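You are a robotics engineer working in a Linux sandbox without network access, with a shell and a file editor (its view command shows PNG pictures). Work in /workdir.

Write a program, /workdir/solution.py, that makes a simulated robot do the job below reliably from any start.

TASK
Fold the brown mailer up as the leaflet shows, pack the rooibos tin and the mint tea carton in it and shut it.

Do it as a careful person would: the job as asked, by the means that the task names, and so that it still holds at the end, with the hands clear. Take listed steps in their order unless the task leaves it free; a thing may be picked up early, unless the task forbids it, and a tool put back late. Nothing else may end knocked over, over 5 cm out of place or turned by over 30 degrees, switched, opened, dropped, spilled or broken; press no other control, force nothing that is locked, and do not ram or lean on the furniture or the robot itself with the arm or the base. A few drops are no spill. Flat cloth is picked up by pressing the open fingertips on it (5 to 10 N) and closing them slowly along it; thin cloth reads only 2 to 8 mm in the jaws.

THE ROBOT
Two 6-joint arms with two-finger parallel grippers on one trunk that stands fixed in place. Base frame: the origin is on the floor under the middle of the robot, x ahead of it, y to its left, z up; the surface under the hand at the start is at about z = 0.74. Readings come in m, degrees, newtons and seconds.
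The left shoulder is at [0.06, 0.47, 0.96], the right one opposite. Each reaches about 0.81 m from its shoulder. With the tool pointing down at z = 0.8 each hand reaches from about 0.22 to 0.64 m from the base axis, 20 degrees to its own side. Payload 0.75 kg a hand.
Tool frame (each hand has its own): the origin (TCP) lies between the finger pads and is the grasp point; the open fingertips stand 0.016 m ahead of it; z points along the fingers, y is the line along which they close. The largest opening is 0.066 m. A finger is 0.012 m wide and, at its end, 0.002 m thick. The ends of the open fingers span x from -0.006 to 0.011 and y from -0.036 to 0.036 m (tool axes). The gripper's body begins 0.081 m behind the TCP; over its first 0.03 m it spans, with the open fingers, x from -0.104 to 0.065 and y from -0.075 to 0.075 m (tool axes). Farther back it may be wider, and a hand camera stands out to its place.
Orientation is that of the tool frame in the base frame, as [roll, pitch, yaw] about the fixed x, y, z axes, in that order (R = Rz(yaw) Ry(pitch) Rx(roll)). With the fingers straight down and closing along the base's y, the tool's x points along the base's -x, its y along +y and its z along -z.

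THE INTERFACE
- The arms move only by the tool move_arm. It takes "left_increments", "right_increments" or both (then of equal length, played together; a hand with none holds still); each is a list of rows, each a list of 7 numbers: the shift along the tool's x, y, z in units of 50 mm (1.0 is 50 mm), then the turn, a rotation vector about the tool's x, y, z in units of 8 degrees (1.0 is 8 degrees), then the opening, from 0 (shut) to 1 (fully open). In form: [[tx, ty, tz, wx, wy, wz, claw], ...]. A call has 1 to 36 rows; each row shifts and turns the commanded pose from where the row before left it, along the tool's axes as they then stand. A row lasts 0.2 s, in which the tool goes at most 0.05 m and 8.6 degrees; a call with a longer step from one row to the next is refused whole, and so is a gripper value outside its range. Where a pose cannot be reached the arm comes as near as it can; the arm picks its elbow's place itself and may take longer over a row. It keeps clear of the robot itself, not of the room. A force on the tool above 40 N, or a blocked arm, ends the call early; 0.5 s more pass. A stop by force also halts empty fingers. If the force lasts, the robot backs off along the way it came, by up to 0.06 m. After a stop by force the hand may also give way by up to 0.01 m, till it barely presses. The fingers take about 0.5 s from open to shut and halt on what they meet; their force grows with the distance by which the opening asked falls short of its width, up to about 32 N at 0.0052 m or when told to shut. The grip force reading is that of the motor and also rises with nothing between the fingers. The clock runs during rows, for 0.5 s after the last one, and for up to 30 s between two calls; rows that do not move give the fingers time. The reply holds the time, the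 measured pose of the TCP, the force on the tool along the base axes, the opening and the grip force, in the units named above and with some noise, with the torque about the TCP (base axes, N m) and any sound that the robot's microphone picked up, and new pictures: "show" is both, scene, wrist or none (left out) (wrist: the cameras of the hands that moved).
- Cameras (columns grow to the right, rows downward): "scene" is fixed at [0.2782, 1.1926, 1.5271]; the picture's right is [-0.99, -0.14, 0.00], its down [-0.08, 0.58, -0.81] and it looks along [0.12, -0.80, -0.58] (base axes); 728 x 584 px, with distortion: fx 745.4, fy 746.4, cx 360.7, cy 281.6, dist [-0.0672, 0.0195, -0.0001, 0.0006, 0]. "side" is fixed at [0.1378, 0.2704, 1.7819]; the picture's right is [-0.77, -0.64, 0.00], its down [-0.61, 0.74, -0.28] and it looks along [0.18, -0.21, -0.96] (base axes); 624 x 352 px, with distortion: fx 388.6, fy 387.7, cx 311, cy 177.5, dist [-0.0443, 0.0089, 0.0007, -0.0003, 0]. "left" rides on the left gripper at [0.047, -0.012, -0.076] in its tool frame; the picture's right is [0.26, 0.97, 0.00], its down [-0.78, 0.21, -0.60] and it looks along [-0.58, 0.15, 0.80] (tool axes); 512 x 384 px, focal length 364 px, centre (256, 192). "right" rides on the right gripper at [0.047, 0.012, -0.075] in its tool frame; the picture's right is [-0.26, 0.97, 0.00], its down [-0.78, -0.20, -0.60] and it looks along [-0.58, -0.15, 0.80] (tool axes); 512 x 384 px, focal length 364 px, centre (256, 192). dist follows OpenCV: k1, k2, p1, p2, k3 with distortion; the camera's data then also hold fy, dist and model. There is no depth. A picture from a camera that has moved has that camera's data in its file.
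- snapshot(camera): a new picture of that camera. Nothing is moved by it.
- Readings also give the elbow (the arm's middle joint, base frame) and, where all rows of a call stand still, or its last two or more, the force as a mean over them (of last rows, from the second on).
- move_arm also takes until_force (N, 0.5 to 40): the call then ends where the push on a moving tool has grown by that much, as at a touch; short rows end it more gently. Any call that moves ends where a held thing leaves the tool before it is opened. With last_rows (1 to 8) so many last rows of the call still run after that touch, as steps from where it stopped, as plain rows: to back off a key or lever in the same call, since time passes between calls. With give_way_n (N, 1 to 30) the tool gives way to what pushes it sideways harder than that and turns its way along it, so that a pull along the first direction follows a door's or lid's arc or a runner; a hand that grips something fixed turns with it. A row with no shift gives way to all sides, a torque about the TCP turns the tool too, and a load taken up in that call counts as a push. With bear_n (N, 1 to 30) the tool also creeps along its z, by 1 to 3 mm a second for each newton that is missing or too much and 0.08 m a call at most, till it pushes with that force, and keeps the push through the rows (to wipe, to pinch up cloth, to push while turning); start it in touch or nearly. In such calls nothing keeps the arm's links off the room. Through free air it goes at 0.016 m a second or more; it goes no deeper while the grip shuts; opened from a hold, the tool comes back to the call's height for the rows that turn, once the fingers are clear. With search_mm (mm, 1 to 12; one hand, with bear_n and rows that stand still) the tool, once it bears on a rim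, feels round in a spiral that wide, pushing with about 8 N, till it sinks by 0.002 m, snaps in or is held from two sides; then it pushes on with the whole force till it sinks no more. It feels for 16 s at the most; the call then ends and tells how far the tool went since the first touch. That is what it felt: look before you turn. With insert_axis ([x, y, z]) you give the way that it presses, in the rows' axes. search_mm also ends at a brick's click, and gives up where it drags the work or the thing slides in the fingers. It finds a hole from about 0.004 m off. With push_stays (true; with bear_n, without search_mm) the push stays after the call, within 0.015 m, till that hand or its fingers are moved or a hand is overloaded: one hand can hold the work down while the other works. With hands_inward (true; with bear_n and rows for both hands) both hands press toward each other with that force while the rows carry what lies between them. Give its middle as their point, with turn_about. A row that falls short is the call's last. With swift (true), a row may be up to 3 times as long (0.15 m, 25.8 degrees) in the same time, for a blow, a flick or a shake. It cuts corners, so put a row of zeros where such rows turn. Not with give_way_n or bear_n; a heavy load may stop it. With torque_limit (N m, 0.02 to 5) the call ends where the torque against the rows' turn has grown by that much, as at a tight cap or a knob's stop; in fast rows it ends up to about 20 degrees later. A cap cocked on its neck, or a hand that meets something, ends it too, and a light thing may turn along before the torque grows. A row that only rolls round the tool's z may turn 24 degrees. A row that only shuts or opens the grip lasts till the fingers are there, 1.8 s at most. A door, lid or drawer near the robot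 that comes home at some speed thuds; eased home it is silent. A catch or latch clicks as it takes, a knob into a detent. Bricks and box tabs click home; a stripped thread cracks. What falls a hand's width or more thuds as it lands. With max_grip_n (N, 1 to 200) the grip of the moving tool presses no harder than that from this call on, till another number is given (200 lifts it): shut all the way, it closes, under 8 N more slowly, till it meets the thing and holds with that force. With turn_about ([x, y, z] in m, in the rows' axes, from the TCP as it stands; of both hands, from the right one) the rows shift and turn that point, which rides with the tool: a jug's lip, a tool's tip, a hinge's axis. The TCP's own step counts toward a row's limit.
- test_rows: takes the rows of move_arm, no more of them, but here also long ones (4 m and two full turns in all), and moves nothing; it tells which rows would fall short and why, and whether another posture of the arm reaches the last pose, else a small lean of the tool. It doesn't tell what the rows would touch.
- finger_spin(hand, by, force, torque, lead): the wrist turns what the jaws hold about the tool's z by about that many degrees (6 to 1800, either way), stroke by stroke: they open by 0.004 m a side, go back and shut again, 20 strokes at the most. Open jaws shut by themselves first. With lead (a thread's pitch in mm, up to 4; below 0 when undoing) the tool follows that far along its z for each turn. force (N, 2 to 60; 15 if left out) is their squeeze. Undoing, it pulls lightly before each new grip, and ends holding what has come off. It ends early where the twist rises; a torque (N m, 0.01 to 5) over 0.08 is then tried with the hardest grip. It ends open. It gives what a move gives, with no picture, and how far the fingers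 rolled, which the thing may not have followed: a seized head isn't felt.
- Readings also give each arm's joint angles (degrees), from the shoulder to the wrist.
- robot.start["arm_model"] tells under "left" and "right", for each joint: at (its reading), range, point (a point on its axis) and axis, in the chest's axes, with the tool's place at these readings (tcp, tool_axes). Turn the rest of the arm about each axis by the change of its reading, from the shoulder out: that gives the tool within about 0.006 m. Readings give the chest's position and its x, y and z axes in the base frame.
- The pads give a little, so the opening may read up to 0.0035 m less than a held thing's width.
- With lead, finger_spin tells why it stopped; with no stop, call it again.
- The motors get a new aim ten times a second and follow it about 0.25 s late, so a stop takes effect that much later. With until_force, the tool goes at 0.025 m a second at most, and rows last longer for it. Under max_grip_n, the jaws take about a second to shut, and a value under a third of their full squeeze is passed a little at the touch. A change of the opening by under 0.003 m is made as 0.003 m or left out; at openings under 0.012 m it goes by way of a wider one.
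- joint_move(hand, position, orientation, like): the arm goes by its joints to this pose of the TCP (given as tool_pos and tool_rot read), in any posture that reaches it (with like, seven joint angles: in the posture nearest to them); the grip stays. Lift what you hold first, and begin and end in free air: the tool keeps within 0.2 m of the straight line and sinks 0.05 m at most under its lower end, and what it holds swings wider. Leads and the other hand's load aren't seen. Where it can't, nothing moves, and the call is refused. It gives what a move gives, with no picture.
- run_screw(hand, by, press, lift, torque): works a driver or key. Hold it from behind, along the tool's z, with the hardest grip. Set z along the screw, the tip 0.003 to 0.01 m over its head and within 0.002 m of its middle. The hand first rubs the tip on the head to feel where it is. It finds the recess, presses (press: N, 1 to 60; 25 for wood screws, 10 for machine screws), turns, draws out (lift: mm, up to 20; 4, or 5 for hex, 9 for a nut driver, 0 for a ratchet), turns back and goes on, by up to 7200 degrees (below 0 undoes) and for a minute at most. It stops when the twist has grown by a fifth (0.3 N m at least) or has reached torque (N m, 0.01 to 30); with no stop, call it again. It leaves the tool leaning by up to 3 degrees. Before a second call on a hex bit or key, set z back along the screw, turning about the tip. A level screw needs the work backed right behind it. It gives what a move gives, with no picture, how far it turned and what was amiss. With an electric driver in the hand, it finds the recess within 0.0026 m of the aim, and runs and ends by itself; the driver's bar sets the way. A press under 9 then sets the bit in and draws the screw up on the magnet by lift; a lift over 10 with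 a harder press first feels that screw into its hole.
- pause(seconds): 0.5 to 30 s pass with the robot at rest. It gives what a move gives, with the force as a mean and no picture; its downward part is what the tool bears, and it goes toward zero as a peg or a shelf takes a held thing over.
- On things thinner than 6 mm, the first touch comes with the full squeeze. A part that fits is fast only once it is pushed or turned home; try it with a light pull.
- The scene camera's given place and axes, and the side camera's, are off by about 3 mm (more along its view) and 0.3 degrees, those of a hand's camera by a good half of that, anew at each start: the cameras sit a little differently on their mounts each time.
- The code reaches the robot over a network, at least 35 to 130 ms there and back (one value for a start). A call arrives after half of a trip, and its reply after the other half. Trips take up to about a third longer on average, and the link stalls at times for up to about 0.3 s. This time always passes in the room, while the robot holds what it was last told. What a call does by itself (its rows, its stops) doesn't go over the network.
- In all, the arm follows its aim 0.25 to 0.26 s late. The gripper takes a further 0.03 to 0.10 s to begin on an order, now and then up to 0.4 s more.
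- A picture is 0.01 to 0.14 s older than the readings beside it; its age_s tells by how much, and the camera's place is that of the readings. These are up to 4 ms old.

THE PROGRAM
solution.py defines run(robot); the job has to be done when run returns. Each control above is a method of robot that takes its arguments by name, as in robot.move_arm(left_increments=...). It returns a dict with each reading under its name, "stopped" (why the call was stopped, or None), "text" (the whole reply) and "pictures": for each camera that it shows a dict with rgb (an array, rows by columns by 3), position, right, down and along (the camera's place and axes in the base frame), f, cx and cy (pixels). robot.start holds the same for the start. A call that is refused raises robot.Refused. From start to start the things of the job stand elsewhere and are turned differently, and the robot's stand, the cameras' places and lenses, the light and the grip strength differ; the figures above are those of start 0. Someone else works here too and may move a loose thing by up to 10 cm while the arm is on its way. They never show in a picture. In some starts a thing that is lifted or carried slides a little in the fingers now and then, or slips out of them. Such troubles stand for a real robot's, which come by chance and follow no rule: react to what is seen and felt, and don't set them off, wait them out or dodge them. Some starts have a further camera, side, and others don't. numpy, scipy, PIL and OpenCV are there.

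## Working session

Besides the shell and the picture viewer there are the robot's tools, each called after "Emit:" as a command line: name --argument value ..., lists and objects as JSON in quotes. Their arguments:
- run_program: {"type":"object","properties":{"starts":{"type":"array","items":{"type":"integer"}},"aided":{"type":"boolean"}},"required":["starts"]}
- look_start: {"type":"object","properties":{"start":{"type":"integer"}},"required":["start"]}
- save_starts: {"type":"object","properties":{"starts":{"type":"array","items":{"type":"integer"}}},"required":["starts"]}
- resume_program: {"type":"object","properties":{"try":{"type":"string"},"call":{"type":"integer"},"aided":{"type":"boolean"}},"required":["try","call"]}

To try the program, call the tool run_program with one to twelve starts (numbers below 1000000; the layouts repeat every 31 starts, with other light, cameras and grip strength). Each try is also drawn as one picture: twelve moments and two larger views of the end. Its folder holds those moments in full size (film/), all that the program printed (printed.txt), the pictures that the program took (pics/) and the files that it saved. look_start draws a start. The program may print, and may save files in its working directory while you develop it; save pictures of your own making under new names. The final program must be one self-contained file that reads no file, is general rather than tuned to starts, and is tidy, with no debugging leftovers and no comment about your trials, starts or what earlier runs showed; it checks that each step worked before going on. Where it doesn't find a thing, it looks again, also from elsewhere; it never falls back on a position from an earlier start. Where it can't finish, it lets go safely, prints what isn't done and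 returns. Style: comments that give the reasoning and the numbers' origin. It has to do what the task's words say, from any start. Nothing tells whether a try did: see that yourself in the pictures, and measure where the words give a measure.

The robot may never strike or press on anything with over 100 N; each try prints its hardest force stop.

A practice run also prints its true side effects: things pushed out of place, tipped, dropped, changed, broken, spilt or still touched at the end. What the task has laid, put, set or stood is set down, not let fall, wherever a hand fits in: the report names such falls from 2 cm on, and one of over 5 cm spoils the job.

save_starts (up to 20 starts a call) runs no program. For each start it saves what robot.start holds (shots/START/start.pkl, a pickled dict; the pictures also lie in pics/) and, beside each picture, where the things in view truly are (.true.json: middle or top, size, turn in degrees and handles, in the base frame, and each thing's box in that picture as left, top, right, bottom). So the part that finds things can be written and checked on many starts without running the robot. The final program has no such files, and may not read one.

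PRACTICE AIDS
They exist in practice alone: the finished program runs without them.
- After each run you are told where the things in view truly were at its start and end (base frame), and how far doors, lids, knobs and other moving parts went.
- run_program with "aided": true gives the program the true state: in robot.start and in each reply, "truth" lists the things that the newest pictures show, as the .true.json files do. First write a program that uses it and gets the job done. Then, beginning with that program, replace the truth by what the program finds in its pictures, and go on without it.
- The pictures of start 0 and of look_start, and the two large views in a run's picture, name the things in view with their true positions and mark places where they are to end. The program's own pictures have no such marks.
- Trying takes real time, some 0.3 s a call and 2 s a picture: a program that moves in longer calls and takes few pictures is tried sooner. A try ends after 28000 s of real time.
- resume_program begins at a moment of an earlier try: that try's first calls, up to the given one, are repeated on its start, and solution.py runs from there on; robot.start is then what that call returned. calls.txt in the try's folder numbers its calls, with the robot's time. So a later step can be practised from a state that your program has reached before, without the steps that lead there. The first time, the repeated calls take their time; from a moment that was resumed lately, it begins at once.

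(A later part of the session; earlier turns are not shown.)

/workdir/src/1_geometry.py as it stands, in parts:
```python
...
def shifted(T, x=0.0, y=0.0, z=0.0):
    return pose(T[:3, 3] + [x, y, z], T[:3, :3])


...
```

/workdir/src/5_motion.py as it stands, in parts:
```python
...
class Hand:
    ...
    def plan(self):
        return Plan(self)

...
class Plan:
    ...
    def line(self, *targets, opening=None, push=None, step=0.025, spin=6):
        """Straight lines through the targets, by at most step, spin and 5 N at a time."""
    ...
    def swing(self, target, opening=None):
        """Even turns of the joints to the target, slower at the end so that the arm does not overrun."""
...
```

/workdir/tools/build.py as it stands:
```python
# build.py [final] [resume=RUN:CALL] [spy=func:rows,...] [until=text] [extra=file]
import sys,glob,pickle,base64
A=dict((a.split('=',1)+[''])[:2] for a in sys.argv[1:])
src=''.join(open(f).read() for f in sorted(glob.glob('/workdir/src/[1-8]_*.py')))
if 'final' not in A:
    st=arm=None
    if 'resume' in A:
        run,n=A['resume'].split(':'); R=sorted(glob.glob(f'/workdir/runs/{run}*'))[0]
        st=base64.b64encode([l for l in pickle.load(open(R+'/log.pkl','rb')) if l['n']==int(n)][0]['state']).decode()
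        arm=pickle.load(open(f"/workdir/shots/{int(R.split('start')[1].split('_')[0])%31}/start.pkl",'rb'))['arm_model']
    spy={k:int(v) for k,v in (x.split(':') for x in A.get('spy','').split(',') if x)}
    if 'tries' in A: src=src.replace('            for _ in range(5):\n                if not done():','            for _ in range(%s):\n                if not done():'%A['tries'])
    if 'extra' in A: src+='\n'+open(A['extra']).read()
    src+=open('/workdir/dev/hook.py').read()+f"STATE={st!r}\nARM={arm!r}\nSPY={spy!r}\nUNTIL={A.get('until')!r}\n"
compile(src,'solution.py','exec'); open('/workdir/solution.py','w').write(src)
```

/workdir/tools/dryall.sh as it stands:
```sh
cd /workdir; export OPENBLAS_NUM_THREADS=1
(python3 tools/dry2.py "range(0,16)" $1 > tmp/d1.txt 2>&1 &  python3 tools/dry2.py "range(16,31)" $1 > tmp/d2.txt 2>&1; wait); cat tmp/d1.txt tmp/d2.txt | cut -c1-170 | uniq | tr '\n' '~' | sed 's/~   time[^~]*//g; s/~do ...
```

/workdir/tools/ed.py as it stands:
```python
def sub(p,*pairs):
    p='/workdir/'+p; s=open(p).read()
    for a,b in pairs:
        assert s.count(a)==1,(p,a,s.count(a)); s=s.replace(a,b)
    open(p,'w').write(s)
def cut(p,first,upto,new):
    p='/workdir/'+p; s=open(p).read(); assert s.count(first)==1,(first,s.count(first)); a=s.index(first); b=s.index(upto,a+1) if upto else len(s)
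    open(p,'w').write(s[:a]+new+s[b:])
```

```bash
cd /workdir && cat src/6_fold.py
```

```text
# ---------------------------------------------------------------------------------------------------
# Folding the tray
#
# A crease springs back to about 0.6 of the angle that it was held at, so a wall has to be bent to nearly
# 150 degrees to stand upright. A crease is also stiff beside the mailer's weight (2.2 N m a radian for
# each metre of its length), so one hand holds the floor down while the other one folds.
# ---------------------------------------------------------------------------------------------------

# Where the mailer lies for each step. Flat, it just fits between the table's edge and the leaflet. The front
# wall and its ears need room for a hand between them and the robot, while the other hand still reaches the
# lid. The lid is shut with a hand behind the back wall, which has to be in reach.
FOR_BACK, FOR_FRONT = on_table(0.31, 0), on_table(0.45, 0, -2)
FOR_EARS, FOR_TRAY = on_table(0.405, 0), on_table(0.37, 0)
WALL_STIFFNESS = 0.42  # N m a radian


def lid_angle(bot):
    """The lid's angle from upright."""
    return bot.world.angle('back') - 90 + bot.world.angle('lid')


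def on_floor(x, y, R):
    return at([x, y, THICK], R, TIP)


HOLD = on_floor(-0.012, 0.02, tilt(0, 0, 180))


def placed(bot, goal, slack):
    """Whether the mailer lies at the goal: within 6 mm ahead, 8 mm aside and 2.5 degrees, times the slack."""
    T = bot.world.mailer()
    return max(*abs(T - goal)[:2, 3] / [0.006, 0.008], gap(T, goal)[1] / 2.5) < slack


def way_to(hand, goal):
    """The motion that takes the mailer to the goal, and a little more, since the fingers creep on the card."""
    way = sided(hand.side, inv(hand.world.mailer()) @ goal)
    return between(np.eye(4), way, 1 + min(0.25, 0.02 / np.linalg.norm(way[:3, 3])))


def drag(bot, goal):
    """The hands press on the mailer with 9 N each. Slide it to the goal, against a friction of 0.4."""
    moves, plans = [(hand.plan().end, way_to(hand, goal)) for hand in bot.hands], []
    n = int(max(max(d / 0.01, a / 3) for d, a in (gap(T, way @ T) for T, way in moves))) + 1
    for hand, (T, way) in zip(bot.hands, moves):
        path = [between(np.eye(4), way, (k + 1) / n) @ T for k in range(n)]
        plans.append(hand.plan().line(*path, push=9 * (0.4 * unit((way @ T - T)[:3, 3]) - Z)).relax().by(z=0.03))
    bot.run(*plans)
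    bot.world.expect_mailer(goal, 0.005)


def sliding_grip(hand, goal):
    """Where the hand presses to slide the mailer to the goal.

    On the flat blank it tries places from the outer wall to the lid, since the blank may lie far aside or
    with a corner at the robot's plate. Once a wall is up it goes farther out, clear of the ears.
    """
    flat = hand.angle('back') < 10
    places = [(0, 0.13), (0.015, 0.2), (0.058, 0.125), (0.118, 0.105), (0.15, 0.07)]
    for x, y in places if flat else [(0, 0.2), (0.015, 0.2)]:
        T = on_floor(x, y, tilt(-90, 15 if flat else 8, -90))
        with suppress(Trouble):
            plan = hand.plan().swing(shifted(T, z=0.07), OPEN).line(T, way_to(hand, goal) @ T)
            if hand.bot.clearance([plan], alone=True) > 0.012:
                return T
    raise Trouble(f'the {hand.side} hand cannot get at the mailer')


def slide(bot, goal):
    """Press on both side flaps and slide the mailer until it lies at the goal."""
    for slack in (1, 1, 1, 1.2, 1.4, 1.6, 1.8):
        clear_table(bot)
        if placed(bot, goal, slack):
            return
        before = bot.world.mailer()
        bot.run(*(hand.plan().swing(shifted(sliding_grip(hand, goal), z=0.07), OPEN).stay(2) for hand in bot.hands))
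        bot.look()
        if gap(before, bot.world.mailer())[0] < 0.02:  # else it has been moved meanwhile
            bot.run(*(hand.plan().press(sliding_grip(hand, goal), 9) for hand in bot.hands))
            drag(bot, goal)
        bot.watch()
    raise Trouble('the mailer does not slide into place')


def come(hand, T, opening):
    """From the side to just over a place on the mailer's floor, passing over the walls."""
    return hand.plan().swing(shifted(T, y=0.1, z=0.1), opening).line(shifted(T, z=0.085), shifted(T, z=0.03))


def leave(hand):
    return hand.plan().relax().by(z=0.075).by(y=0.1, z=0.025).retire()


def hold(hand, T, force):
    """Press with both open fingertips. If only one bears, the torque shows it, and the hand is rolled level."""
    hand.plan().press(T, force).run()
    for _ in range(2):
        torque = hand.measured[:3, 0] @ hand.moment
        if abs(torque) < 0.4:
            break
        plan = hand.plan()
        plan.line(plan.end @ pose(TIP, turn(X, sign(hand.side) * torque / 0.8)) @ pose(-TIP)).stay(1).run()


def pry_pose(x, y, z, finger):
    """The outer finger's inner face at a point. The hand leans so that its other finger clears the card."""
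    return at([x, y, z], tilt(-90, 8, 90 - 90 * finger), pad(finger))


def pry(hand, x, y, finger, radius, top):
    """Lift the cut edge at (x, y) of a flap that lies flat, so that it stays up by some 15 mm.

    No finger fits under flat card. But a finger that is pushed against the edge with 7 N grips it by
    friction and takes it up along its arc. A finger that is 1 mm too high would ride over the edge, so the
    hand first feels for the table, and then slides in on it to feel for the edge.
    """
    plan = hand.plan().line(pry_pose(x, y + 0.006, 0.006, finger), opening=OPEN, push=NO_FORCE, step=0.006)
    plan.line(pry_pose(x, y + 0.006, 0, finger), push=-9 * Z, step=0.006).stay(1).run()
    z = min(apply(hand.now, pad(finger))[2], 0)
    plan = hand.plan().line(pry_pose(x, y + 0.006, z, finger), push=-5 * Z)
    plan.line(pry_pose(x, y - 0.004, z, finger), push=-5 * Z - 8 * Y, step=0.003).stay(2).run()
    T = pry_pose(x, apply(hand.now, pad(finger))[1] - 0.001, z, finger)
    plan = hand.plan().line(T, push=-Z - 7 * Y)
    for angle in (1, 4, *range(9, top + 1, 6)):
        c, s = cs(angle)
        plan.line(shifted(T, y=radius * (c - 1), z=radius * s), push=-7 * (c * Y + s * Z) + 1.5 * (c * Z - s * Y))
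    plan.stay(10).by(y=0.012, push=NO_FORCE).by(y=0.023).run()


def wing_grip(angle, wing, slant, opening=THICK, out=0.011):
    """From the side, just above the back wall, with that wall and the lid's wing at these angles.

    slant turns the hand in the wing's plane. The lower finger's end is so far out from the wing's crease.
    """
    M, (c, s) = panel('wing', back=angle, wing=wing), cs(slant)
    R = frame(-c * M[:3, 1] - s * M[:3, 0], y=M[:3, 2])
    return at(apply(M, [WALL + 0.084, WING + out, -THICK / 2]), R, pad(-1, opening))


def lid_grip(angle, opening=THICK, off=0.0):
    return wing_grip(angle, 0, 25, opening, -0.008) @ pose(-off * Y)


def check_grip(hand, least, most, what):
    if not least < hand.width < most:
        raise Trouble(f'the {hand.side} hand has not got hold of {what} (opening {hand.width * 1e3:.1f} mm)')


def grasp_lid(hand):
    """Take the standing lid by its faces. The lower finger keeps its place while the jaws close."""
    angle = hand.angle('back')
    T = lid_grip(angle, 0.04, 0.012)
    plan = hand.plan().swing(backed(T, 0.08), 0.04).line(T, step=0.015)
    for opening in (0.03, 0.02, 0.012):
        plan.line(lid_grip(angle, opening, opening / 2 - 0.006), opening=opening)
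    plan.line(lid_grip(angle), opening=0).stay(2).run()
    check_grip(hand, 0.0008, 0.006, 'the lid')


# The angles of the back wall and the wing, and the hand's slant, that keep the hand's body over the table.
BEND_BACK = np.array([(0, 43, 0), (15, 37, 8), (30, 27, 17), (45, 14, 24), (60, 5, 25), (80, 0, 25), (110, 0, 25),
                      (130, -8, 27), (146, -18, 28)])


def back_grip(angle, opening=THICK):
    return wing_grip(angle, *(np.interp(angle, BEND_BACK[:, 0], column) for column in BEND_BACK.T[1:]), opening)


def lift_wing(hand):
    """Pry up a wing of the flat lid, to have something to raise the back wall by."""
    T = on_floor(0.165, 0.03, tilt(-60, 20, 90))
    hand.bot.run(hand.plan().swing(pry_pose(0.186, WING_EDGE + 0.005, 0.03, 1), OPEN),
                 hand.other.plan().swing(shifted(T, z=0.05), 0))
    hand.other.plan().press(T, 20).run()
    pry(hand, 0.186, WING_EDGE, 1, WING_EDGE - WING, 52)
    hand.bot.run(hand.plan().by(-0.04, 0.04, 0.05), hand.other.plan().relax().by(-0.02, 0.02, 0.06))


def grasp_wing(hand, angle):
    """Take the wing by its faces. The lower finger keeps its place while the jaws close."""
    if angle:
        widest, T = 0.054, back_grip(angle, 0.054) @ pose(-0.012 * Y)
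        plan = hand.plan().swing(backed(T, 0.07), widest).line(T, step=0.01)
    else:  # the finger comes in 2 mm over the table, on which it would stick
        widest, T = OPEN, shifted(wing_grip(0, 35, 0, OPEN), z=-0.0015)
        plan = hand.plan().swing(shifted(T, -0.01, 0.1, 0.083), widest).line(shifted(T, 0.011, 0.068, 0.003), step=0.015)
        plan.line(shifted(T, 0.006, 0.028), shifted(T, y=0.007), step=0.008)
    for opening in np.linspace(widest, 0.012, 9):
        plan.line(back_grip(angle, opening), opening=opening, step=0.008)
    plan.line(back_grip(angle), opening=0).stay(2).run()
    check_grip(hand, 0.0008, 0.006, 'the wing')


def back_force(angle):
    """The force on the lid that bends the back wall. Past upright, a push down the wall is added that
    makes the whole force vertical, so that the mailer needs no other hold and does not slide."""
    c, s = cs(angle)
    across = WALL_STIFFNESS * np.radians(0.45 * angle) / 0.084
    along = min(12, across * s / max(-c, 1e-3)) if angle > 85 else 0
    return across * np.array([-s, 0, c]) - along * np.array([c, 0, s])


def back_wall(hand):
    bot, holder = hand.bot, hand.other
    slide(bot, FOR_BACK)
    if hand.angle('back') < 12 and hand.angle('wing') < 18:
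        lift_wing(hand)
        bot.watch({hand.hinge('wing'): 28})
        if hand.angle('wing') < 18:
            raise Trouble('the wing has not come up')
    T = on_floor(-0.01, 0, tilt(0, 0, 180))
    come(holder, T, OPEN).press(T, 17).run()
    first = min(hand.angle('back'), 84) if hand.angle('back') > 10 else 0
    grasp_wing(hand, first)
    plan = hand.plan()
    for angle in (*np.arange(first + 3, 85, 3), 86):
        plan.line(back_grip(angle), push=back_force(angle))
    plan.run()
    check_grip(hand, 0.0008, 0.006, 'the wing')
    holder.plan().relax().by(z=0.03).by(-0.01, 0.22, 0.05).retire().run()
    plan = hand.plan()
    for angle in (*range(90, 131, 5), 134, 138, 142, 145, 147):
        plan.line(back_grip(angle), push=back_force(angle))
    plan.stay(90)  # the crease yields for some 15 s
    for angle in range(140, 89, -10):
        plan.line(back_grip(angle), push=back_force(angle) * max(0.3, (angle - 88) / 58))
    plan.relax().stay(2, 0.04).back(0.06).run()


def shelf(angle):
    """The lower open finger under the front wall, 48 mm from its crease."""
    R = turn(X, -np.interp(angle, [40, 100], [0, 20])) @ tilt(0, np.interp(angle, [20, 100], [54, 50]), 90)
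    return at(apply(panel('front', front=angle), [-WALL - 0.048, 0.07, -THICK / 2]), R, pad(-np.sign(R[0, 1])))


def before_front(hand, angle):
    T = shifted(shelf(angle), x=-0.026)
    return hand.plan().swing(shifted(T, 0.01, 0.03, 0.06), OPEN).line(T)


def push_front(hand, angles, wait):
    """Push the front wall over through the angles, wait, let it spring back and take the hand away."""
    def force(angle):
        c, s = cs(angle)
        across = WALL_STIFFNESS * np.radians(max(0.45 * angle, 15)) / 0.048
        return across * (np.array([s, 0, c]) + np.interp(angle, [70, 125], [0, 0.35]) * np.array([c, 0, -s]))

    plan, holding, rest = hand.plan(), hand.other.plan(), 0.6 * angles[-1]
    for angle in angles:
        plan.line(shelf(angle), push=force(angle))
        # Past upright the push itself bears down on the mailer, and the hold can ease off.
        holding.line(holding.end, push=-np.interp(angle, [115, 135], [20, 13]) * Z)
        holding.stay(len(plan.steps) - len(holding.steps))
    plan.stay(wait)
    for share in (0.8, 0.6, 0.4, 0.2, 0, -0.2):
        angle = rest + share * (angles[-1] - rest)
        plan.line(shelf(angle), push=force(angle) * max(share, 0))
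    hand.bot.run(plan.by(x=-0.015, z=0.02).by(y=0.04, z=0.06), holding)
    leave(hand.other).run()


def lift_front(hand):
    """The front wall is too stiff to pry. So the other hand tips the whole mailer back by its lid, which
    lifts the front edge by 25 mm, and sets that edge down on a finger."""
    bot, holder = hand.bot, hand.other
    slide(bot, FOR_FRONT)
    before_front(hand, 6).run()
    grasp_lid(holder)
    holder.plan().line(*map(lid_grip, np.linspace(hand.angle('back'), 63, 6)[1:])).stay(1).run()
    hand.plan().line(shelf(6), step=0.008).run()
    holder.plan().line(*map(lid_grip, (66, 69, 72, 76, 80))).stay(2, 0.04).back(0.09).retire().run()
    T = on_floor(-0.008, 0.042, tilt(0, 4, 180))
    come(holder, T, OPEN).press(T, 20).run()
    push_front(hand, range(14, 79, 8), 5)


def front_wall(hand):
    bot, holder = hand.bot, hand.other
    slide(bot, FOR_FRONT)
    # The hold is as far back as it can be, since the wall comes over to within 10 mm of the middle.
    T, first = on_floor(0.0355, 0.042, tilt(0, 18.5, 180)), max(hand.angle('front') - 16, 8)
    come(holder, T, OPEN).press(T, 20).run()
    before_front(hand, first).line(shelf(first), step=0.008).run()
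    push_front(hand, [*np.arange(first, 125, 8), 130, 135, 139, 143], 90)


def pinch(plan, place, inside):
    """Squeeze a flap flat against its wall for 3 s, which leaves it at about 98 degrees, and let go.

    place(inside, opening) is the pose with the pushing finger so far inside the wall (both in mm).
    """
    for t in np.linspace(1, 0, 8)[1:]:
        plan.line(place(inside * t, 50 * t), opening=0.05 * t)
    plan.stay(15).run()
    return plan.hand.plan().line(place(36, 60), opening=0.06, step=0.002)


# The way of the finger that sweeps an ear in, and the hand's slope: out from the ear's crease, inside the
# wall, height (mm), degrees. It starts low and far out; else the wall tips and the ear jams on the side flap.
EAR_SWEEP = [(43, -3, 15, 40), (41, 13, 16, 40), (32, 27, 19, 37), (18, 37, 28, 30), (2, 40, 36, 24), (-14, 38, 37, 23)]


def fold_ear(hand, wall):
    """One finger sweeps the ear round while the other passes behind the wall; then they pinch both."""
    def place(out, inside, z, slope, opening=50):
        lean = z / np.tan(np.radians(np.interp(out, [18, 41], [89, hand.angle(wall)])))
        x = WALL + (lean - inside + opening / 2) / 1e3
        return at([x if wall == 'back' else -x, EAR + out / 1e3, z / 1e3],
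                  tilt(-90, 90 - (slope if wall == 'back' else 40), -90), TIP)

    # Overbending the wall has bent the ear back; the finger comes in 22 degrees behind it.
    c, s = cs(min(hand.angle(wall + ' ear'), -10) - 22)
    entry, (out, inside, z, slope) = place(48 * c, 48 * s, 15, 40), EAR_SWEEP[-1]
    plan = hand.plan().swing(shifted(entry, y=0.051, z=0.035), 0.05)
    plan.line(shifted(entry, y=0.031, z=0.005), entry, step=0.015).line(*(place(*p) for p in EAR_SWEEP), step=0.006)
    plan = pinch(plan, lambda inside, opening: place(out, inside, z, slope, opening), inside)
    plan.line(place(10, 36, z, slope, 60), place(70, 36, z + 10, slope + 8, 60), step=0.015).run()


def ears(hand):
    slide(hand.bot, FOR_EARS)
    come(hand.other, HOLD, OPEN).run()
    hold(hand.other, HOLD, 24)
    for wall in ('front', 'back'):
        if hand.angle(wall + ' ear') < 80:
            fold_ear(hand, wall)
    hand.bot.run(hand.plan().retire(), leave(hand.other))


# Shut fingertips under the side flap's free edge: angle of the outer wall, and of the inner wall to it.
UNDER_SIDE = np.array([(0, 20, -100), (15, 33, -100), (30, 43, -105)])
# Then they push it up and over: the same two angles, distance from the free edge (mm), the hand's lean.
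RAISE_SIDE = np.array([(30, 43, 20, 52), (48, 47, 28, 60), (68, 47, 37, 70), (88, 47, 45, 78), (91, 70, 48, 80)])
# The fingers' sides press the ridge down on the ears' edges, which bends the upper of its two creases; left
# to itself, the lower one would take all the bend. Place (mm) and force (N), each inward and down.
RIDGE = [(83, 71.5, 3, 6), (82, 71, 6, 10), (80, 70, 7, 13)]
# The open jaws come over the side. While the outer finger stands the outer wall up, the inner one keeps the
# inner wall just above the ears, which it would drag along; then it rolls that wall in. Rows hold the inner
# finger's y and z (mm), the hand's lean, pitch and yaw, and the opening (mm).
CAGE = np.array([(134, 98, 28, 14, 22, 66), (90, 92, 26, 16, 15, 66), (72, 77, 27, 19, 5, 58), (52, 75, 22, 25, 0, 56),
                 (56, 61, 17, 31, 0, 49), (57, 47, 15, 35, 0, 46), (69, 37, 10, 38, 0, 32)])
# After a roll that has not caught, the inner wall lies level, and the jaws come in lower.
CAGE_AGAIN = np.vstack([(112, 77, 26, 15, 16, 66), (86, 74, 27, 16, 12, 62), CAGE[2:]])
# The angles of the outer wall, its top and the inner wall: as they spring back after the ridge has been
# creased, as they do after a roll that has not caught, and with the tabs in their slots.
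STOOD, ROLLED, CAUGHT = (53, 42, 19), (55, 45, 65), (90, 78, 101)


def under_side(outer, bend, yaw):
    c, s = cs(max(outer + bend, 65))
    edge = apply(panel('inner', outer=outer, top=bend / 3, inner=bend * 2 / 3), [-0.005, INNER_EDGE, 0])
    R = turn(X, -45) @ tilt(0, 0, yaw)
    return at(edge + 0.0052 * np.array([0, s, -c]) - 0.017 * np.array([0, c, s]), R, TIP)


def raise_side(outer, bend, distance, lean):
    R, (c, s) = tilt(-90, lean, -90), cs(max(outer + bend, 110 - lean))
    edge = apply(panel('inner', outer=outer, top=bend / 4, inner=bend * 3 / 4), [-0.01, INNER_EDGE, 0])
    normal = np.array([0, s, -c])
    off = THICK / 2 + TIP_HALF_WIDTH * abs(normal @ R[:, 0])
    return at(edge - distance / 1e3 * np.array([0, c, s]) + off * normal, R, TIP)


def cage(y, z, lean, pitch, yaw, opening):
    R = turn(X, -lean) @ tilt(0, pitch, 180 + yaw)
    return at([0.03, y / 1e3, z / 1e3], R, pad(1, opening / 1e3))


def side_angles(hand, *angles):
    return dict(zip(map(hand.hinge, ('outer', 'top', 'inner')), angles))


def side_lift(hand):
    """The height of the side flap's free edge."""
    return apply(hand.world.panels()[hand.hinge('inner')], [0, sign(hand.side) * INNER_EDGE, 0])[2] - TABLE


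def stand_side(hand):
    """Pry the side flap up, stand the outer wall against the ears and crease the ridge over them."""
    for _ in range(3):
        if side_lift(hand) > 0.012:
            break
        hand.plan().swing(pry_pose(-0.012, INNER_EDGE + 0.005, 0.03, -1), OPEN).run()
        pry(hand, -0.012, INNER_EDGE, -1, INNER_EDGE - TOP, 57)
        hand.bot.look(side_angles(hand, 0, 2, 14), cameras=[hand.side])
    if side_lift(hand) < 0.012:
        raise Trouble('the side flap has not come up')
    T = under_side(*UNDER_SIDE[0])
    plan = hand.plan().swing(shifted(T, y=0.04, z=0.05), 0)
    plan.line(shifted(T, y=0.025, z=0.004), shifted(T, y=0.008), T, step=0.008)
    plan.line(*(under_side(*blend(UNDER_SIDE, t)) for t in quarters(0, 2)), step=0.008)
    for t in quarters(0, 4):
        plan.line(raise_side(*blend(RAISE_SIDE, t)), opening=0.062 if t > 1 else 0, step=0.008)
    for y, z, inward, down in RIDGE:
        plan.line(at([-0.01, y / 1e3, z / 1e3], tilt(-90, 80, -90), TIP + TIP_HALF_WIDTH * X),
                  push=-inward * Y - down * Z).stay(6)
    plan.stay(15).relax().by(y=0.01, z=0.02, step=0.012).by(y=0.04, z=0.015, step=0.012).by(y=0.045, step=0.012)
    plan.retire().stay(2).run()
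    hand.bot.look(side_angles(hand, *STOOD), cameras=[hand.side, 'scene'])
    if hand.angle('outer') < 35 or hand.angle('top') < 25:
        raise Trouble('the outer wall has not stayed up')


def follow_cage(plan, way):
    for t in quarters(0, len(way) - 1):
        key = blend(way, t)
        plan.line(cage(*key), opening=key[-1] / 1e3, step=0.008)
    return plan


def roll_side(hand):
    """Roll the inner wall down inside the ears and click its two tabs into the floor's slots."""
    way = CAGE if hand.angle('top') + hand.angle('inner') < 90 else CAGE_AGAIN
    T = cage(*way[0])
    plan = follow_cage(hand.plan().swing(shifted(T, y=0.03, z=0.01), OPEN).line(T, step=0.01), way)
    clicks = plan.line(cage(76, 35, 2, 38, 0, 30)).stay(6, 0).run()
    # Rolling the pinch shears the three layers (9 mm). The tabs mostly stand on the floor and keep them from
    # closing; a roll outward lifts the inner wall and frees them. The jaws may have shut higher than planned.
    height = max(apply(hand.now, TIP)[2] * 1e3 - 1, 33)
    shut = lambda lean: cage(90, height, lean, 38, 0, 9)
    for lean in range(3, 14, 2):
        clicks += hand.plan().line(shut(lean)).stay(2).run()
        if hand.width < 0.0125:
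            break
    clicks += hand.plan().line(shut(3), spin=3).line(shut(3), push=-7 * Z).run()
    if hand.width < 0.0125 and height < 50:
        # The holder makes room. A roll inward drives the inner wall down, and each of its tabs clicks.
        hand.other.plan().relax().by(y=0.005, z=0.02).by(y=0.025, z=0.06).by(y=0.09, z=0.03).run()
        for lean in range(-3, -22, -3):
            clicks += hand.plan().line(shut(lean)).stay(2).run()
            if clicks >= 2:
                break
        hand.plan().line(shut(lean - 9), spin=3).stay(2).run()
    if clicks:
        hand.plan().relax().stay(4, 0.035).back(0.06).by(y=0.06, z=0.035).run()
    else:  # the side will spring open, and would hook a hand that went straight out
        plan = hand.plan().relax().line(cage(76, 35, 2, 38, 0, 30), opening=0.03, spin=3)
        follow_cage(plan, CAGE_AGAIN[::-1]).by(y=0.04, z=0.02).run()
        raise Trouble('the tabs have not clicked')


def square_tray(bot):
    """Take a tray that has strayed by its front wall and draw it back. The lid must still be straight."""
    for slack in (1.2, 1.5, 2):
        if placed(bot, FOR_TRAY, slack):
            return
        hand = bot.nearer
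        T = at([-WALL - 0.042 * cs(hand.angle('front'))[0], 0.025, 0.042], tilt(0, 0, -90), TIP)
        way_in = shifted(T, y=0.12, z=0.09), shifted(T, z=0.08), shifted(T, z=0.03)
        hand.plan().swing(way_in[0], 0.04).line(*way_in[1:]).line(T, step=0.01).stay(5, 0).run()
        check_grip(hand, 0.0008, 0.006, 'the front wall')
        bot.world.expect_mailer(FOR_TRAY, 0.005)
        hand.plan().line(shifted(T, z=0.002), step=0.01, spin=3).line(T).stay(2).stay(3, 0.03).line(*way_in[::-1]).run()
        bot.watch()


def side_wall(hand):
    bot = hand.bot
    if max(abs(h.angle('outer')) for h in bot.hands) < 15:
        slide(bot, FOR_TRAY)
    else:
        clear_table(bot)
        square_tray(bot)
    T = on_floor(-0.005, 0.042, tilt(-90, 14, 180))
    come(hand.other, T, 0).press(T, 20).run()
    if hand.angle('outer') < 35 or hand.angle('top') < 25:
        stand_side(hand)
    roll_side(hand)


def side_caught(hand):
    """Only the tabs can keep the side rolled up once the hands are off it. From then on it is rigid."""
    caught = hand.angle('outer') > 82 and hand.angle('top') + hand.angle('inner') > 160
    if caught:
        rigid = {**side_angles(hand, *CAUGHT), hand.hinge('front ear'): 90, hand.hinge('back ear'): 90}
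        if hand.other.hinge('outer') in hand.bot.locked:
            rigid.update(front=90, back=90)
        hand.world.expect(rigid, 0.5)
        hand.bot.locked.update(rigid)
    return caught
```

```bash
cd /workdir && python3 - <<'E'
import sys; sys.path.insert(0,'tools')
from ed import *
sub('src/6_fold.py',("""        plan = hand.plan().swing(shifted(T, -0.01, 0.1, 0.083), widest).line(shifted(T, 0.011, 0.068, 0.003), step=0.015)
        plan.line(shifted(T, 0.006, 0.028), shifted(T, y=0.007), step=0.008)
""","""        plan = hand.plan().swing(shifted(T, -0.01, 0.1, 0.083), widest)
        plan.line(shifted(T, 0.011, 0.068, 0.003), step=0.015)
        plan.line(shifted(T, 0.006, 0.028), shifted(T, y=0.007), step=0.008)
"""))
E
awk 'length>120 {print FILENAME": "FNR}' src/*.py; time sh tools/dryall.sh r 2>&1 | tail -40; cp -r src keep/src_096; python3 tools/build.py; cat src/5_motion.py
```

```text
start 4 tin -> [0.48 0.32] 0 OK
start 5 tin -> [0.265 0.295] 180 OK
start 6 tin -> [0.37 0.4 ] 180 mint -> [ 0.265 -0.315] -180 OK
start 7 tin -> [0.245 0.285] 180 mint drawn mint -> [ 0.255 -0.32 ] -180
plate 16 table 46 j5     roll_side:419/side_wall:471 l 52 q 62 34 103 -63 37 -62 |q5| 6 jump 18 room 19 clr 5 card 1000 OK
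start 8 mint -> [ 0.265 -0.32 ] -180
plate 30 table 46 j5     roll_side:419/side_wall:471 l 52 q 60 36 102 -58 37 -68 |q5| 8 jump 16 room 15 clr 5 card 1000 tin drawn OK
start 9 tin -> [0.46  0.345] 180 mint -> [ 0.46 -0.32] -180 OK
start 10 tin -> [0.265 0.29 ] 180 mint -> [ 0.34 -0.41] -180 OK
start 11 mint -> [ 0.46 -0.32] -180
plate 18 table 46 j5     roll_side:419/side_wall:471 r 52 q 62 35 103 -63 36 -64 |q5| 6 jump 18 room 17 clr 5 card 1000
plate 16 table 46 j5     roll_side:419/side_wall:471 l 52 q 64 36 104 -61 36 -69 |q5| 5 jump 18 room 12 clr 5 card 1000 OK
start 12 tin -> [0.48 0.32] 180 OK
start 13 tin -> [0.375 0.4  ] 0 mint -> [ 0.46  -0.325] -180
plate 18 table 46 j5     roll_side:419/side_wall:471 r 52 q 63 36 103 -57 43 -67 |q5| 13 jump 18 room 14 clr 5 card 1000 OK
start 14 mint -> [ 0.395 -0.4  ] -180 OK
start 15 tin -> [0.475 0.32 ] 180
plate 30 table 46 j5     roll_side:419/side_wall:471 l 52 q 61 37 102 -59 36 -68 |q5| 7 jump 16 room 15 clr 5 card 1000 OK
start 16 tin -> [0.46  0.325] 180
plate 30 table 46 j5     roll_side:419/side_wall:471 r 52 q 60 35 102 -61 38 -65 |q5| 10 jump 16 room 18 clr 5 card 1000 OK
start 17 tin -> [0.265 0.295] 180 mint -> [ 0.46  -0.325] -180
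plate 30 table 46 j5     roll_side:419/side_wall:471 l 52 q 59 36 103 -62 36 -66 |q5| 7 jump 16 room 17 clr 5 card 1000 OK
start 18 tin -> [0.38 0.4 ] 180 mint -> [ 0.46  -0.325] -180
plate 16 table 46 j5     roll_side:419/side_wall:471 l 52 q 61 35 105 -60 37 -67 |q5| 6 jump 18 room 14 clr 5 card 1000 OK
start 19 tin -> [0.265 0.285] 180 OK
start 20 mint -> [ 0.26  -0.285] -180 OK
start 21 tin -> [0.265 0.29 ] 180 mint -> [ 0.46 -0.33] -180 OK
start 22 tin -> [0.465 0.325] 180
plate 30 table 46 j5     roll_side:419/side_wall:471 r 52 q 62 36 103 -62 34 -68 |q5| 6 jump 16 room 15 clr 5 card 1000 OK
start 23 tin -> [0.515 0.32 ] 0 mint -> [ 0.265 -0.295] -180 OK
start 24 mint -> [ 0.335 -0.405] -180 OK
start 25 mint -> [ 0.265 -0.315] -180
plate 30 table 46 j5     roll_side:419/side_wall:471 r 52 q 60 35 104 -59 38 -70 |q5| 9 jump 16 room 13 clr 5 card 1000 OK
start 26 tin -> [0.61  0.265] 0 OK
start 27 tin -> [0.265 0.32 ] 180 mint -> [ 0.475 -0.32 ] 0 OK
start 28 tin -> [0.38 0.4 ] 180 mint -> [ 0.48 -0.32] -180 OK
start 29 tin -> [0.3 0.4] 180 mint -> [ 0.26  -0.285] -180
plate 16 table 46 j5     roll_side:419/side_wall:471 l 52 q 61 36 104 -65 40 -60 |q5| 9 jump 18 room 20 clr 5 card 1000 OK
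start 30 tin -> [0.54 0.3 ] 0
plate 16 table 46 j5     roll_side:419/side_wall:471 l 52 q 62 35 105 -58 36 -65 |q5| 5 jump 18 room 16 clr 5 card 1000 OK


# ---------------------------------------------------------------------------------------------------
# Motion
# ---------------------------------------------------------------------------------------------------

# From here a hand is clear of the mailer in any state, and its camera takes in the whole of it.
WATCH = pose([0, 0.25, 0.12], tilt(-90, 25, -90))


class Hand:
    """One arm. Its poses and forces are given in the mailer's frame, and as if it were the left arm."""

    def __init__(self, bot, side):
        self.bot, self.side, self.world, self.chain = bot, side, bot.world, bot.world.chain[side]
        self.read(bot.robot.start)
        self.restart()
        self.opening = self.width

    def read(self, reply):
        R = Rotation.from_euler('xyz', reply[self.side + '_tool_rot'], degrees=True).as_matrix()
        self.measured = pose(reply[self.side + '_tool_pos'], R)
        rough = np.radians(reply[self.side + '_joint angles'])[Chain.JOINTS]
        self.reading = self.chain.ik(self.measured, rough)  # the pose is read more finely than the joints
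        self.width = reply[self.side + '_gripper_width']
        self.moment = np.array(reply[self.side + '_moment'])

    def restart(self):
        """Take the measured pose for the commanded one, as the robot does when it stops a move."""
        self.commanded, self.q, self.force, self.way = self.measured, self.reading, NO_FORCE, np.zeros(6)

    @property
    def other(self):
        return self.bot.hands[1 - SIDES.index(self.side)]

    @property
    def offsets(self):
        return self.world.x[World.OFFSETS[self.side]]

    def true_pose(self, q):
        return self.chain.fk(q + self.offsets)

    def to_base(self, T):
        return self.world.mailer() @ sided(self.side, T)

    def from_base(self, T):
        return sided(self.side, inv(self.world.mailer()) @ T)

    @property
    def now(self):
        return self.from_base(self.true_pose(self.reading))

    @property
    def post(self):
        """Where the hand watches from. It follows the mailer, but not its turn and not far aside."""
        x, y = self.world.mailer()[:2, 3]
        return self.from_base(on_table(max(x, 0.31), np.clip(y, -0.05, 0.05)) @ sided(self.side, WATCH))

    def hinge(self, name):
        """The hinge of that name; of a pair, the one on this hand's side."""
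        return name if name in HINGES else f'{self.side} {name}'

    def angle(self, name):
        return self.world.angle(self.hinge(name))

    def plan(self):
        return Plan(self)

    def commands(self, steps):
        """For each step of a plan, the poses to command (within a row's limits), the opening and the force.

        The joints are springs with friction, so the command leads the wanted pose by the friction's lag
        and by the deflection that gives the wanted force. That sets forces far better than they are read.
        """
        out, A = [], self.commanded
        settled = (self.q if self.force.any() else self.reading).copy()
        least = np.radians(0.08)
        for q, opening, F in steps:
            T, J = self.chain.jacobian(q)
            bend, more = (J.T @ np.r_[f, np.cross(T[:3, :3] @ TIP, f)] / STIFFNESS for f in (F, F - self.force))
            # A push that only eases keeps its lead; reversing that would let go altogether.
            moves, loads = abs(q - settled) > least, (abs(more) > least) & ((F - self.force) @ F >= 0)
            self.way = np.where(moves, np.sign(q - settled), np.where(loads, np.sign(more), self.way))
            settled[moves] = q[moves]
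            B = self.chain.fk(q + self.chain.lead(q, self.way) + bend)
            distance, angle = gap(A, B)
            n = int(np.ceil(max(distance / 0.049, angle / 7.9, 1e-9)))
            out.append([(between(A, B, (k + 1) / n), opening, F) for k in range(n)])
            A, self.q, self.opening, self.force = B, q, opening, F
        return out

    def row(self, T, opening):
        """The row of move_arm that takes the commanded pose to T."""
        D, self.commanded = inv(self.commanded) @ T, T
        claw = float(np.clip(opening / OPEN, 0, 1))
        return [*(D[:3, 3] / 0.05).tolist(), *(np.degrees(rotvec(D[:3, :3])) / 8).tolist(), claw]


class Plan:
    """A hand's next moves, built up by chained calls.

    Each step lasts 0.2 s and holds the joint readings to reach, the opening, and the force that the
    fingertips are to exert. An opening or a push stays until another one is given.
    """

    def __init__(self, hand):
        self.hand, self.steps = hand, []
        self.q, self.opening, self.force = hand.q, hand.opening, hand.force

    @property
    def end(self):
        return self.hand.from_base(self.hand.true_pose(self.q))

    def add(self, q, opening, force):
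        self.q, self.opening, self.force = q, self.opening if opening is None else opening, force
        self.steps.append((self.q, self.opening, self.force))

    def reaching(self, T, true_q):
        q = true_q - self.hand.offsets
        if gap(self.hand.true_pose(q), T)[0] > 2e-4 or self.hand.chain.room(q) < 2:
            raise Trouble(f'the {self.hand.side} hand cannot reach {T[:3, 3].round(3)}')
        return q

    def line(self, *targets, opening=None, push=None, step=0.025, spin=6):
        """Straight lines through the targets, by at most step, spin and 5 N at a time."""
        hand = self.hand
        for target in targets:
            A, B, F = hand.true_pose(self.q), hand.to_base(target), self.force
            G = F if push is None else hand.world.mailer()[:3, :3] @ (push * [1, sign(hand.side), 1])
            distance, angle = gap(A, B)
            n = max(1, int(np.ceil(max(distance / step, angle / spin, np.linalg.norm(G - F) / 5) - 1e-6)))
            for t in np.arange(1, n + 1) / n:
                T = between(A, B, t)
                self.add(self.reaching(T, hand.chain.ik(T, self.q + hand.offsets)), opening, F + (G - F) * t)
        return self

    def swing(self, target, opening=None):
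        """Even turns of the joints to the target, slower at the end so that the arm does not overrun."""
        chain, start, T = self.hand.chain, self.q, self.hand.to_base(target)
        change = self.reaching(T, chain.posture(T)) - start
        path = [chain.fk(start + change * t) for t in np.linspace(0, 1, 9)]
        n = int(np.ceil(8 * max(max(d / 0.04, a / 7) for d, a in map(gap, path, path[1:]))))
        done = np.cumsum([0.5] + [1] * max(n - 1, 0) + [0.5, 0.2])
        for t in done / done[-1]:
            self.add(start + change * t, opening, NO_FORCE)
        return self

    def retire(self):
        return self.swing(self.hand.post, OPEN)

    def stay(self, n, opening=None):
        for _ in range(n):
            self.add(self.q, opening, self.force)
        return self

    def by(self, x=0.0, y=0.0, z=0.0, **options):
        return self.line(shifted(self.end, x, y, z), **options)

    def back(self, distance, **options):
        return self.line(backed(self.end, distance), **options)

    def relax(self):
        return self.line(self.end, push=NO_FORCE)

    def press(self, T, force):
        return self.line(shifted(T, z=0.006), T, step=0.01).line(T, push=-force * Z)

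    def run(self, **options):
        return self.hand.bot.run(self, **options)


class Bot:
    """The robot: it plays plans, takes pictures and keeps the World up to date."""

    def __init__(self, robot):
        self.robot, self.world = robot, World(robot.start)
        self.hands = self.left, self.right = [Hand(self, side) for side in SIDES]
        self.fixed_cameras = [name for name in robot.start['pictures'] if name not in SIDES]
        self.things = [Thing(name, self) for name in GOODS]
        self.tints, self.locked = {}, set()

    @property
    def nearer(self):
        """The hand on the side that the mailer has strayed to."""
        return self.left if self.world.mailer()[1, 3] > 0 else self.right

    def call(self, control, **arguments):
        try:
            return getattr(self.robot, control)(**arguments)
        except self.robot.Refused as refusal:
            raise Unfinished(f'the robot refused a call: {refusal}')

    def clearance(self, plans, alone=False):
        """The least room between a hand and the table, the robot's plate or (unless alone) the other hand."""
        steps = {hand: [(hand.q, hand.opening, None)] for hand in self.hands}
        steps.update({plan.hand: plan.steps for plan in plans})
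        least = np.inf
        for i in range(max(map(len, steps.values()))):
            places = {hand: (hand.side, hand.true_pose(q), opening) for hand, own in steps.items()
                      for q, opening, _ in [own[min(i, len(own) - 1)]]}
            for hand, (side, T, opening) in places.items():
                points = apply(T, hand_points(side, opening))
                if any(plan.hand is hand for plan in plans):
                    least = min(least, distance_to_plate(points), points[:BODY_POINTS, 2].min() - TABLE)
                if not alone:
                    least = min(least, distance_to_hand(points, *places[hand.other]))
        return least

    def room_to_card(self, hand, q, opening, standing=False):
        """The room between a hand and the mailer, or only those of its parts that stand off the table."""
        card = np.vstack([apply(T, CARD_POINTS[name]) for name, T in self.world.panels().items()])
        card = card[card[:, 2] > TABLE + 0.01] if standing else card
        return distance_to_hand(card, hand.side, hand.true_pose(q), opening) if len(card) else np.inf

    def run(self, *plans, carrying=False, **options):
        """Play the plans together. Returns the number of clicks heard.

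        Two kinds of stop are no mishap, and the move is taken up where it ended. Card that slides between
        closing jaws counts as lost. And a hand that presses on purpose reads up to 20 N of friction on top,
        so that a mere jolt can trip the limit; that is let pass once.
        """
        if self.clearance(plans) < -0.002:
            raise Trouble('a hand would run into the robot or the table')
        hands, n, aims, clicks = [plan.hand for plan in plans], max(len(plan.steps) for plan in plans), [], 0
        commands = [plan.hand.commands(plan.steps + plan.steps[-1:] * (n - len(plan.steps))) for plan in plans]
        for step in zip(*commands):
            aims += [{hand: poses[min(k, len(poses) - 1)] for hand, poses in zip(hands, step)}
                     for k in range(max(map(len, step)))]
        jolted = False
        while aims:
            reply = self.call('move_arm', **options, **{
                hand.side + '_increments': [hand.row(*aim[hand][:2]) for aim in aims[:36]] for hand in aims[0]})
            for hand in self.hands:
                hand.read(reply)
            clicks += reply.get('heard', '').count('click')
            stop = reply['stopped']
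            if not stop:
                aims = aims[36:]
                continue
            # A stop also eases off a hand that was holding still, which then has to press again.
            row, still = re.search(r'row (\d+)', stop), {h: (h.commanded, h.opening, h.force) for h in self.hands}
            aims = [{**still, **aim} for aim in aims[int(row[1]) - 1 if row else 0:]] or [still]
            jolt = not jolted and any(f'({hand.side} hand): the force' in stop and np.linalg.norm(F) > 8
                                      for hand, (_, _, F) in aims[0].items())
            if not (jolt or ('left the tool' in stop and not carrying)):
                for hand in self.hands:
                    hand.restart()
                raise Trouble(stop)
            aims[:1] = [{hand: (between(hand.measured, T, t), *rest) for hand, (T, *rest) in aims[0].items()}
                        for t in (0.33, 0.67, 1)]
            jolted |= jolt
            for hand in self.hands:
                hand.commanded = hand.measured
        return clicks

    def view(self, name, picture):
        hand = dict(zip(SIDES, self.hands)).get(name)
        return View(name, picture, self.tints, *((hand.reading, hand.width) if hand else ()))

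    def snap(self, cameras):
        return [self.view(name, self.call('snapshot', camera=name)['pictures'][name]) for name in cameras]

    def look(self, *outcomes, cameras=('left', 'right', 'scene')):
        """Find the mailer again. Each outcome gives angles that the last step may have left hinges at.

        The first outcome is the likeliest, but those hinges may be anywhere, or have stayed as they were.
        Any other hinge that is bent may have given by a few degrees. The mailer mostly creeps by some
        millimetres; if it is not found there, it is sought as far off as someone may have moved it.
        """
        world, views = self.world, self.snap(cameras)
        free, before = [hinge for hinge in HINGES if hinge not in self.locked], world.mailer()
        expected = outcomes[0] if outcomes else {}
        guesses = [*outcomes[1:], {hinge: world.angle(hinge) for hinge in expected}] if outcomes else []
        world.expect({hinge: world.angle(hinge) for hinge in free if abs(world.angle(hinge)) > 2}, 3)
        world.expect(expected, 8)
        for doubt, hinges in ((0.005, expected), (0.04, expected), (0.005, free), (0.08, free)):
            world.expect({hinge: world.angle(hinge) for hinge in hinges}, 8)
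            world.expect_mailer(before, doubt)
            if world.look(views, hinges, 6 if doubt < 0.01 else 14, guesses):
                if gap(before, world.mailer())[0] > 0.012:  # a fit from far off is rough
                    world.expect_mailer(world.mailer(), 0.005)
                    world.look(views, hinges)
                return views
        raise Trouble('the mailer is not seen as expected')

    def watch(self, *outcomes):
        self.run(*(hand.plan().retire().stay(2) for hand in self.hands))
        for hand in self.hands:
            # Rows give only steps, so the commanded pose is known only by counting, and a stop upsets that count
            # by some 5 mm. It shows in where the hand has come to rest, which also scatters by 1 to 2 mm.
            aim = hand.chain.fk(hand.q)
            share = np.interp(gap(hand.measured, aim)[0], [0.003, 0.008], [0.4, 1])
            hand.commanded = between(aim, hand.measured, share) @ inv(aim) @ hand.commanded
        views = self.look(*outcomes)
        for thing in self.things:
            thing.follow(views)

    def withdraw(self):
        """Ease off, let go, and take each hand out by the way that brushes least card."""
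        self.run(*(hand.plan().relax().stay(2) for hand in self.hands))
        holding = [hand for hand in self.hands if hand.width - hand.opening > 0.001]
        if holding:
            self.run(*(hand.plan().stay(4, min(hand.width + 0.02, OPEN)) for hand in holding), max_grip_n=200)
        for hand in self.hands:
            ways = []
            for back, out, up in ((0, 0, 0), (0.08, 0, 0), (0, 0, 0.09), (0, 0.08, 0.02), (0.04, 0.03, 0.08),
                                  (0, 0.03, 0), (0.12, 0, 0.02), (0, 0.06, 0.08)):
                try:
                    plan = hand.plan().back(back, step=0.01).by(y=out, z=up, step=0.01).swing(hand.post)
                except Trouble:
                    continue
                brushed = sum(max(0.004 - self.room_to_card(hand, q, opening), 0) for q, opening, _ in plan.steps)
                if self.clearance([plan]) > -0.002:
                    ways.append((brushed, plan))
            if ways:
                min(ways, key=lambda way: way[0])[1].run()
real	1m42.910s
user	3m17.250s
sys	0m0.476s
```

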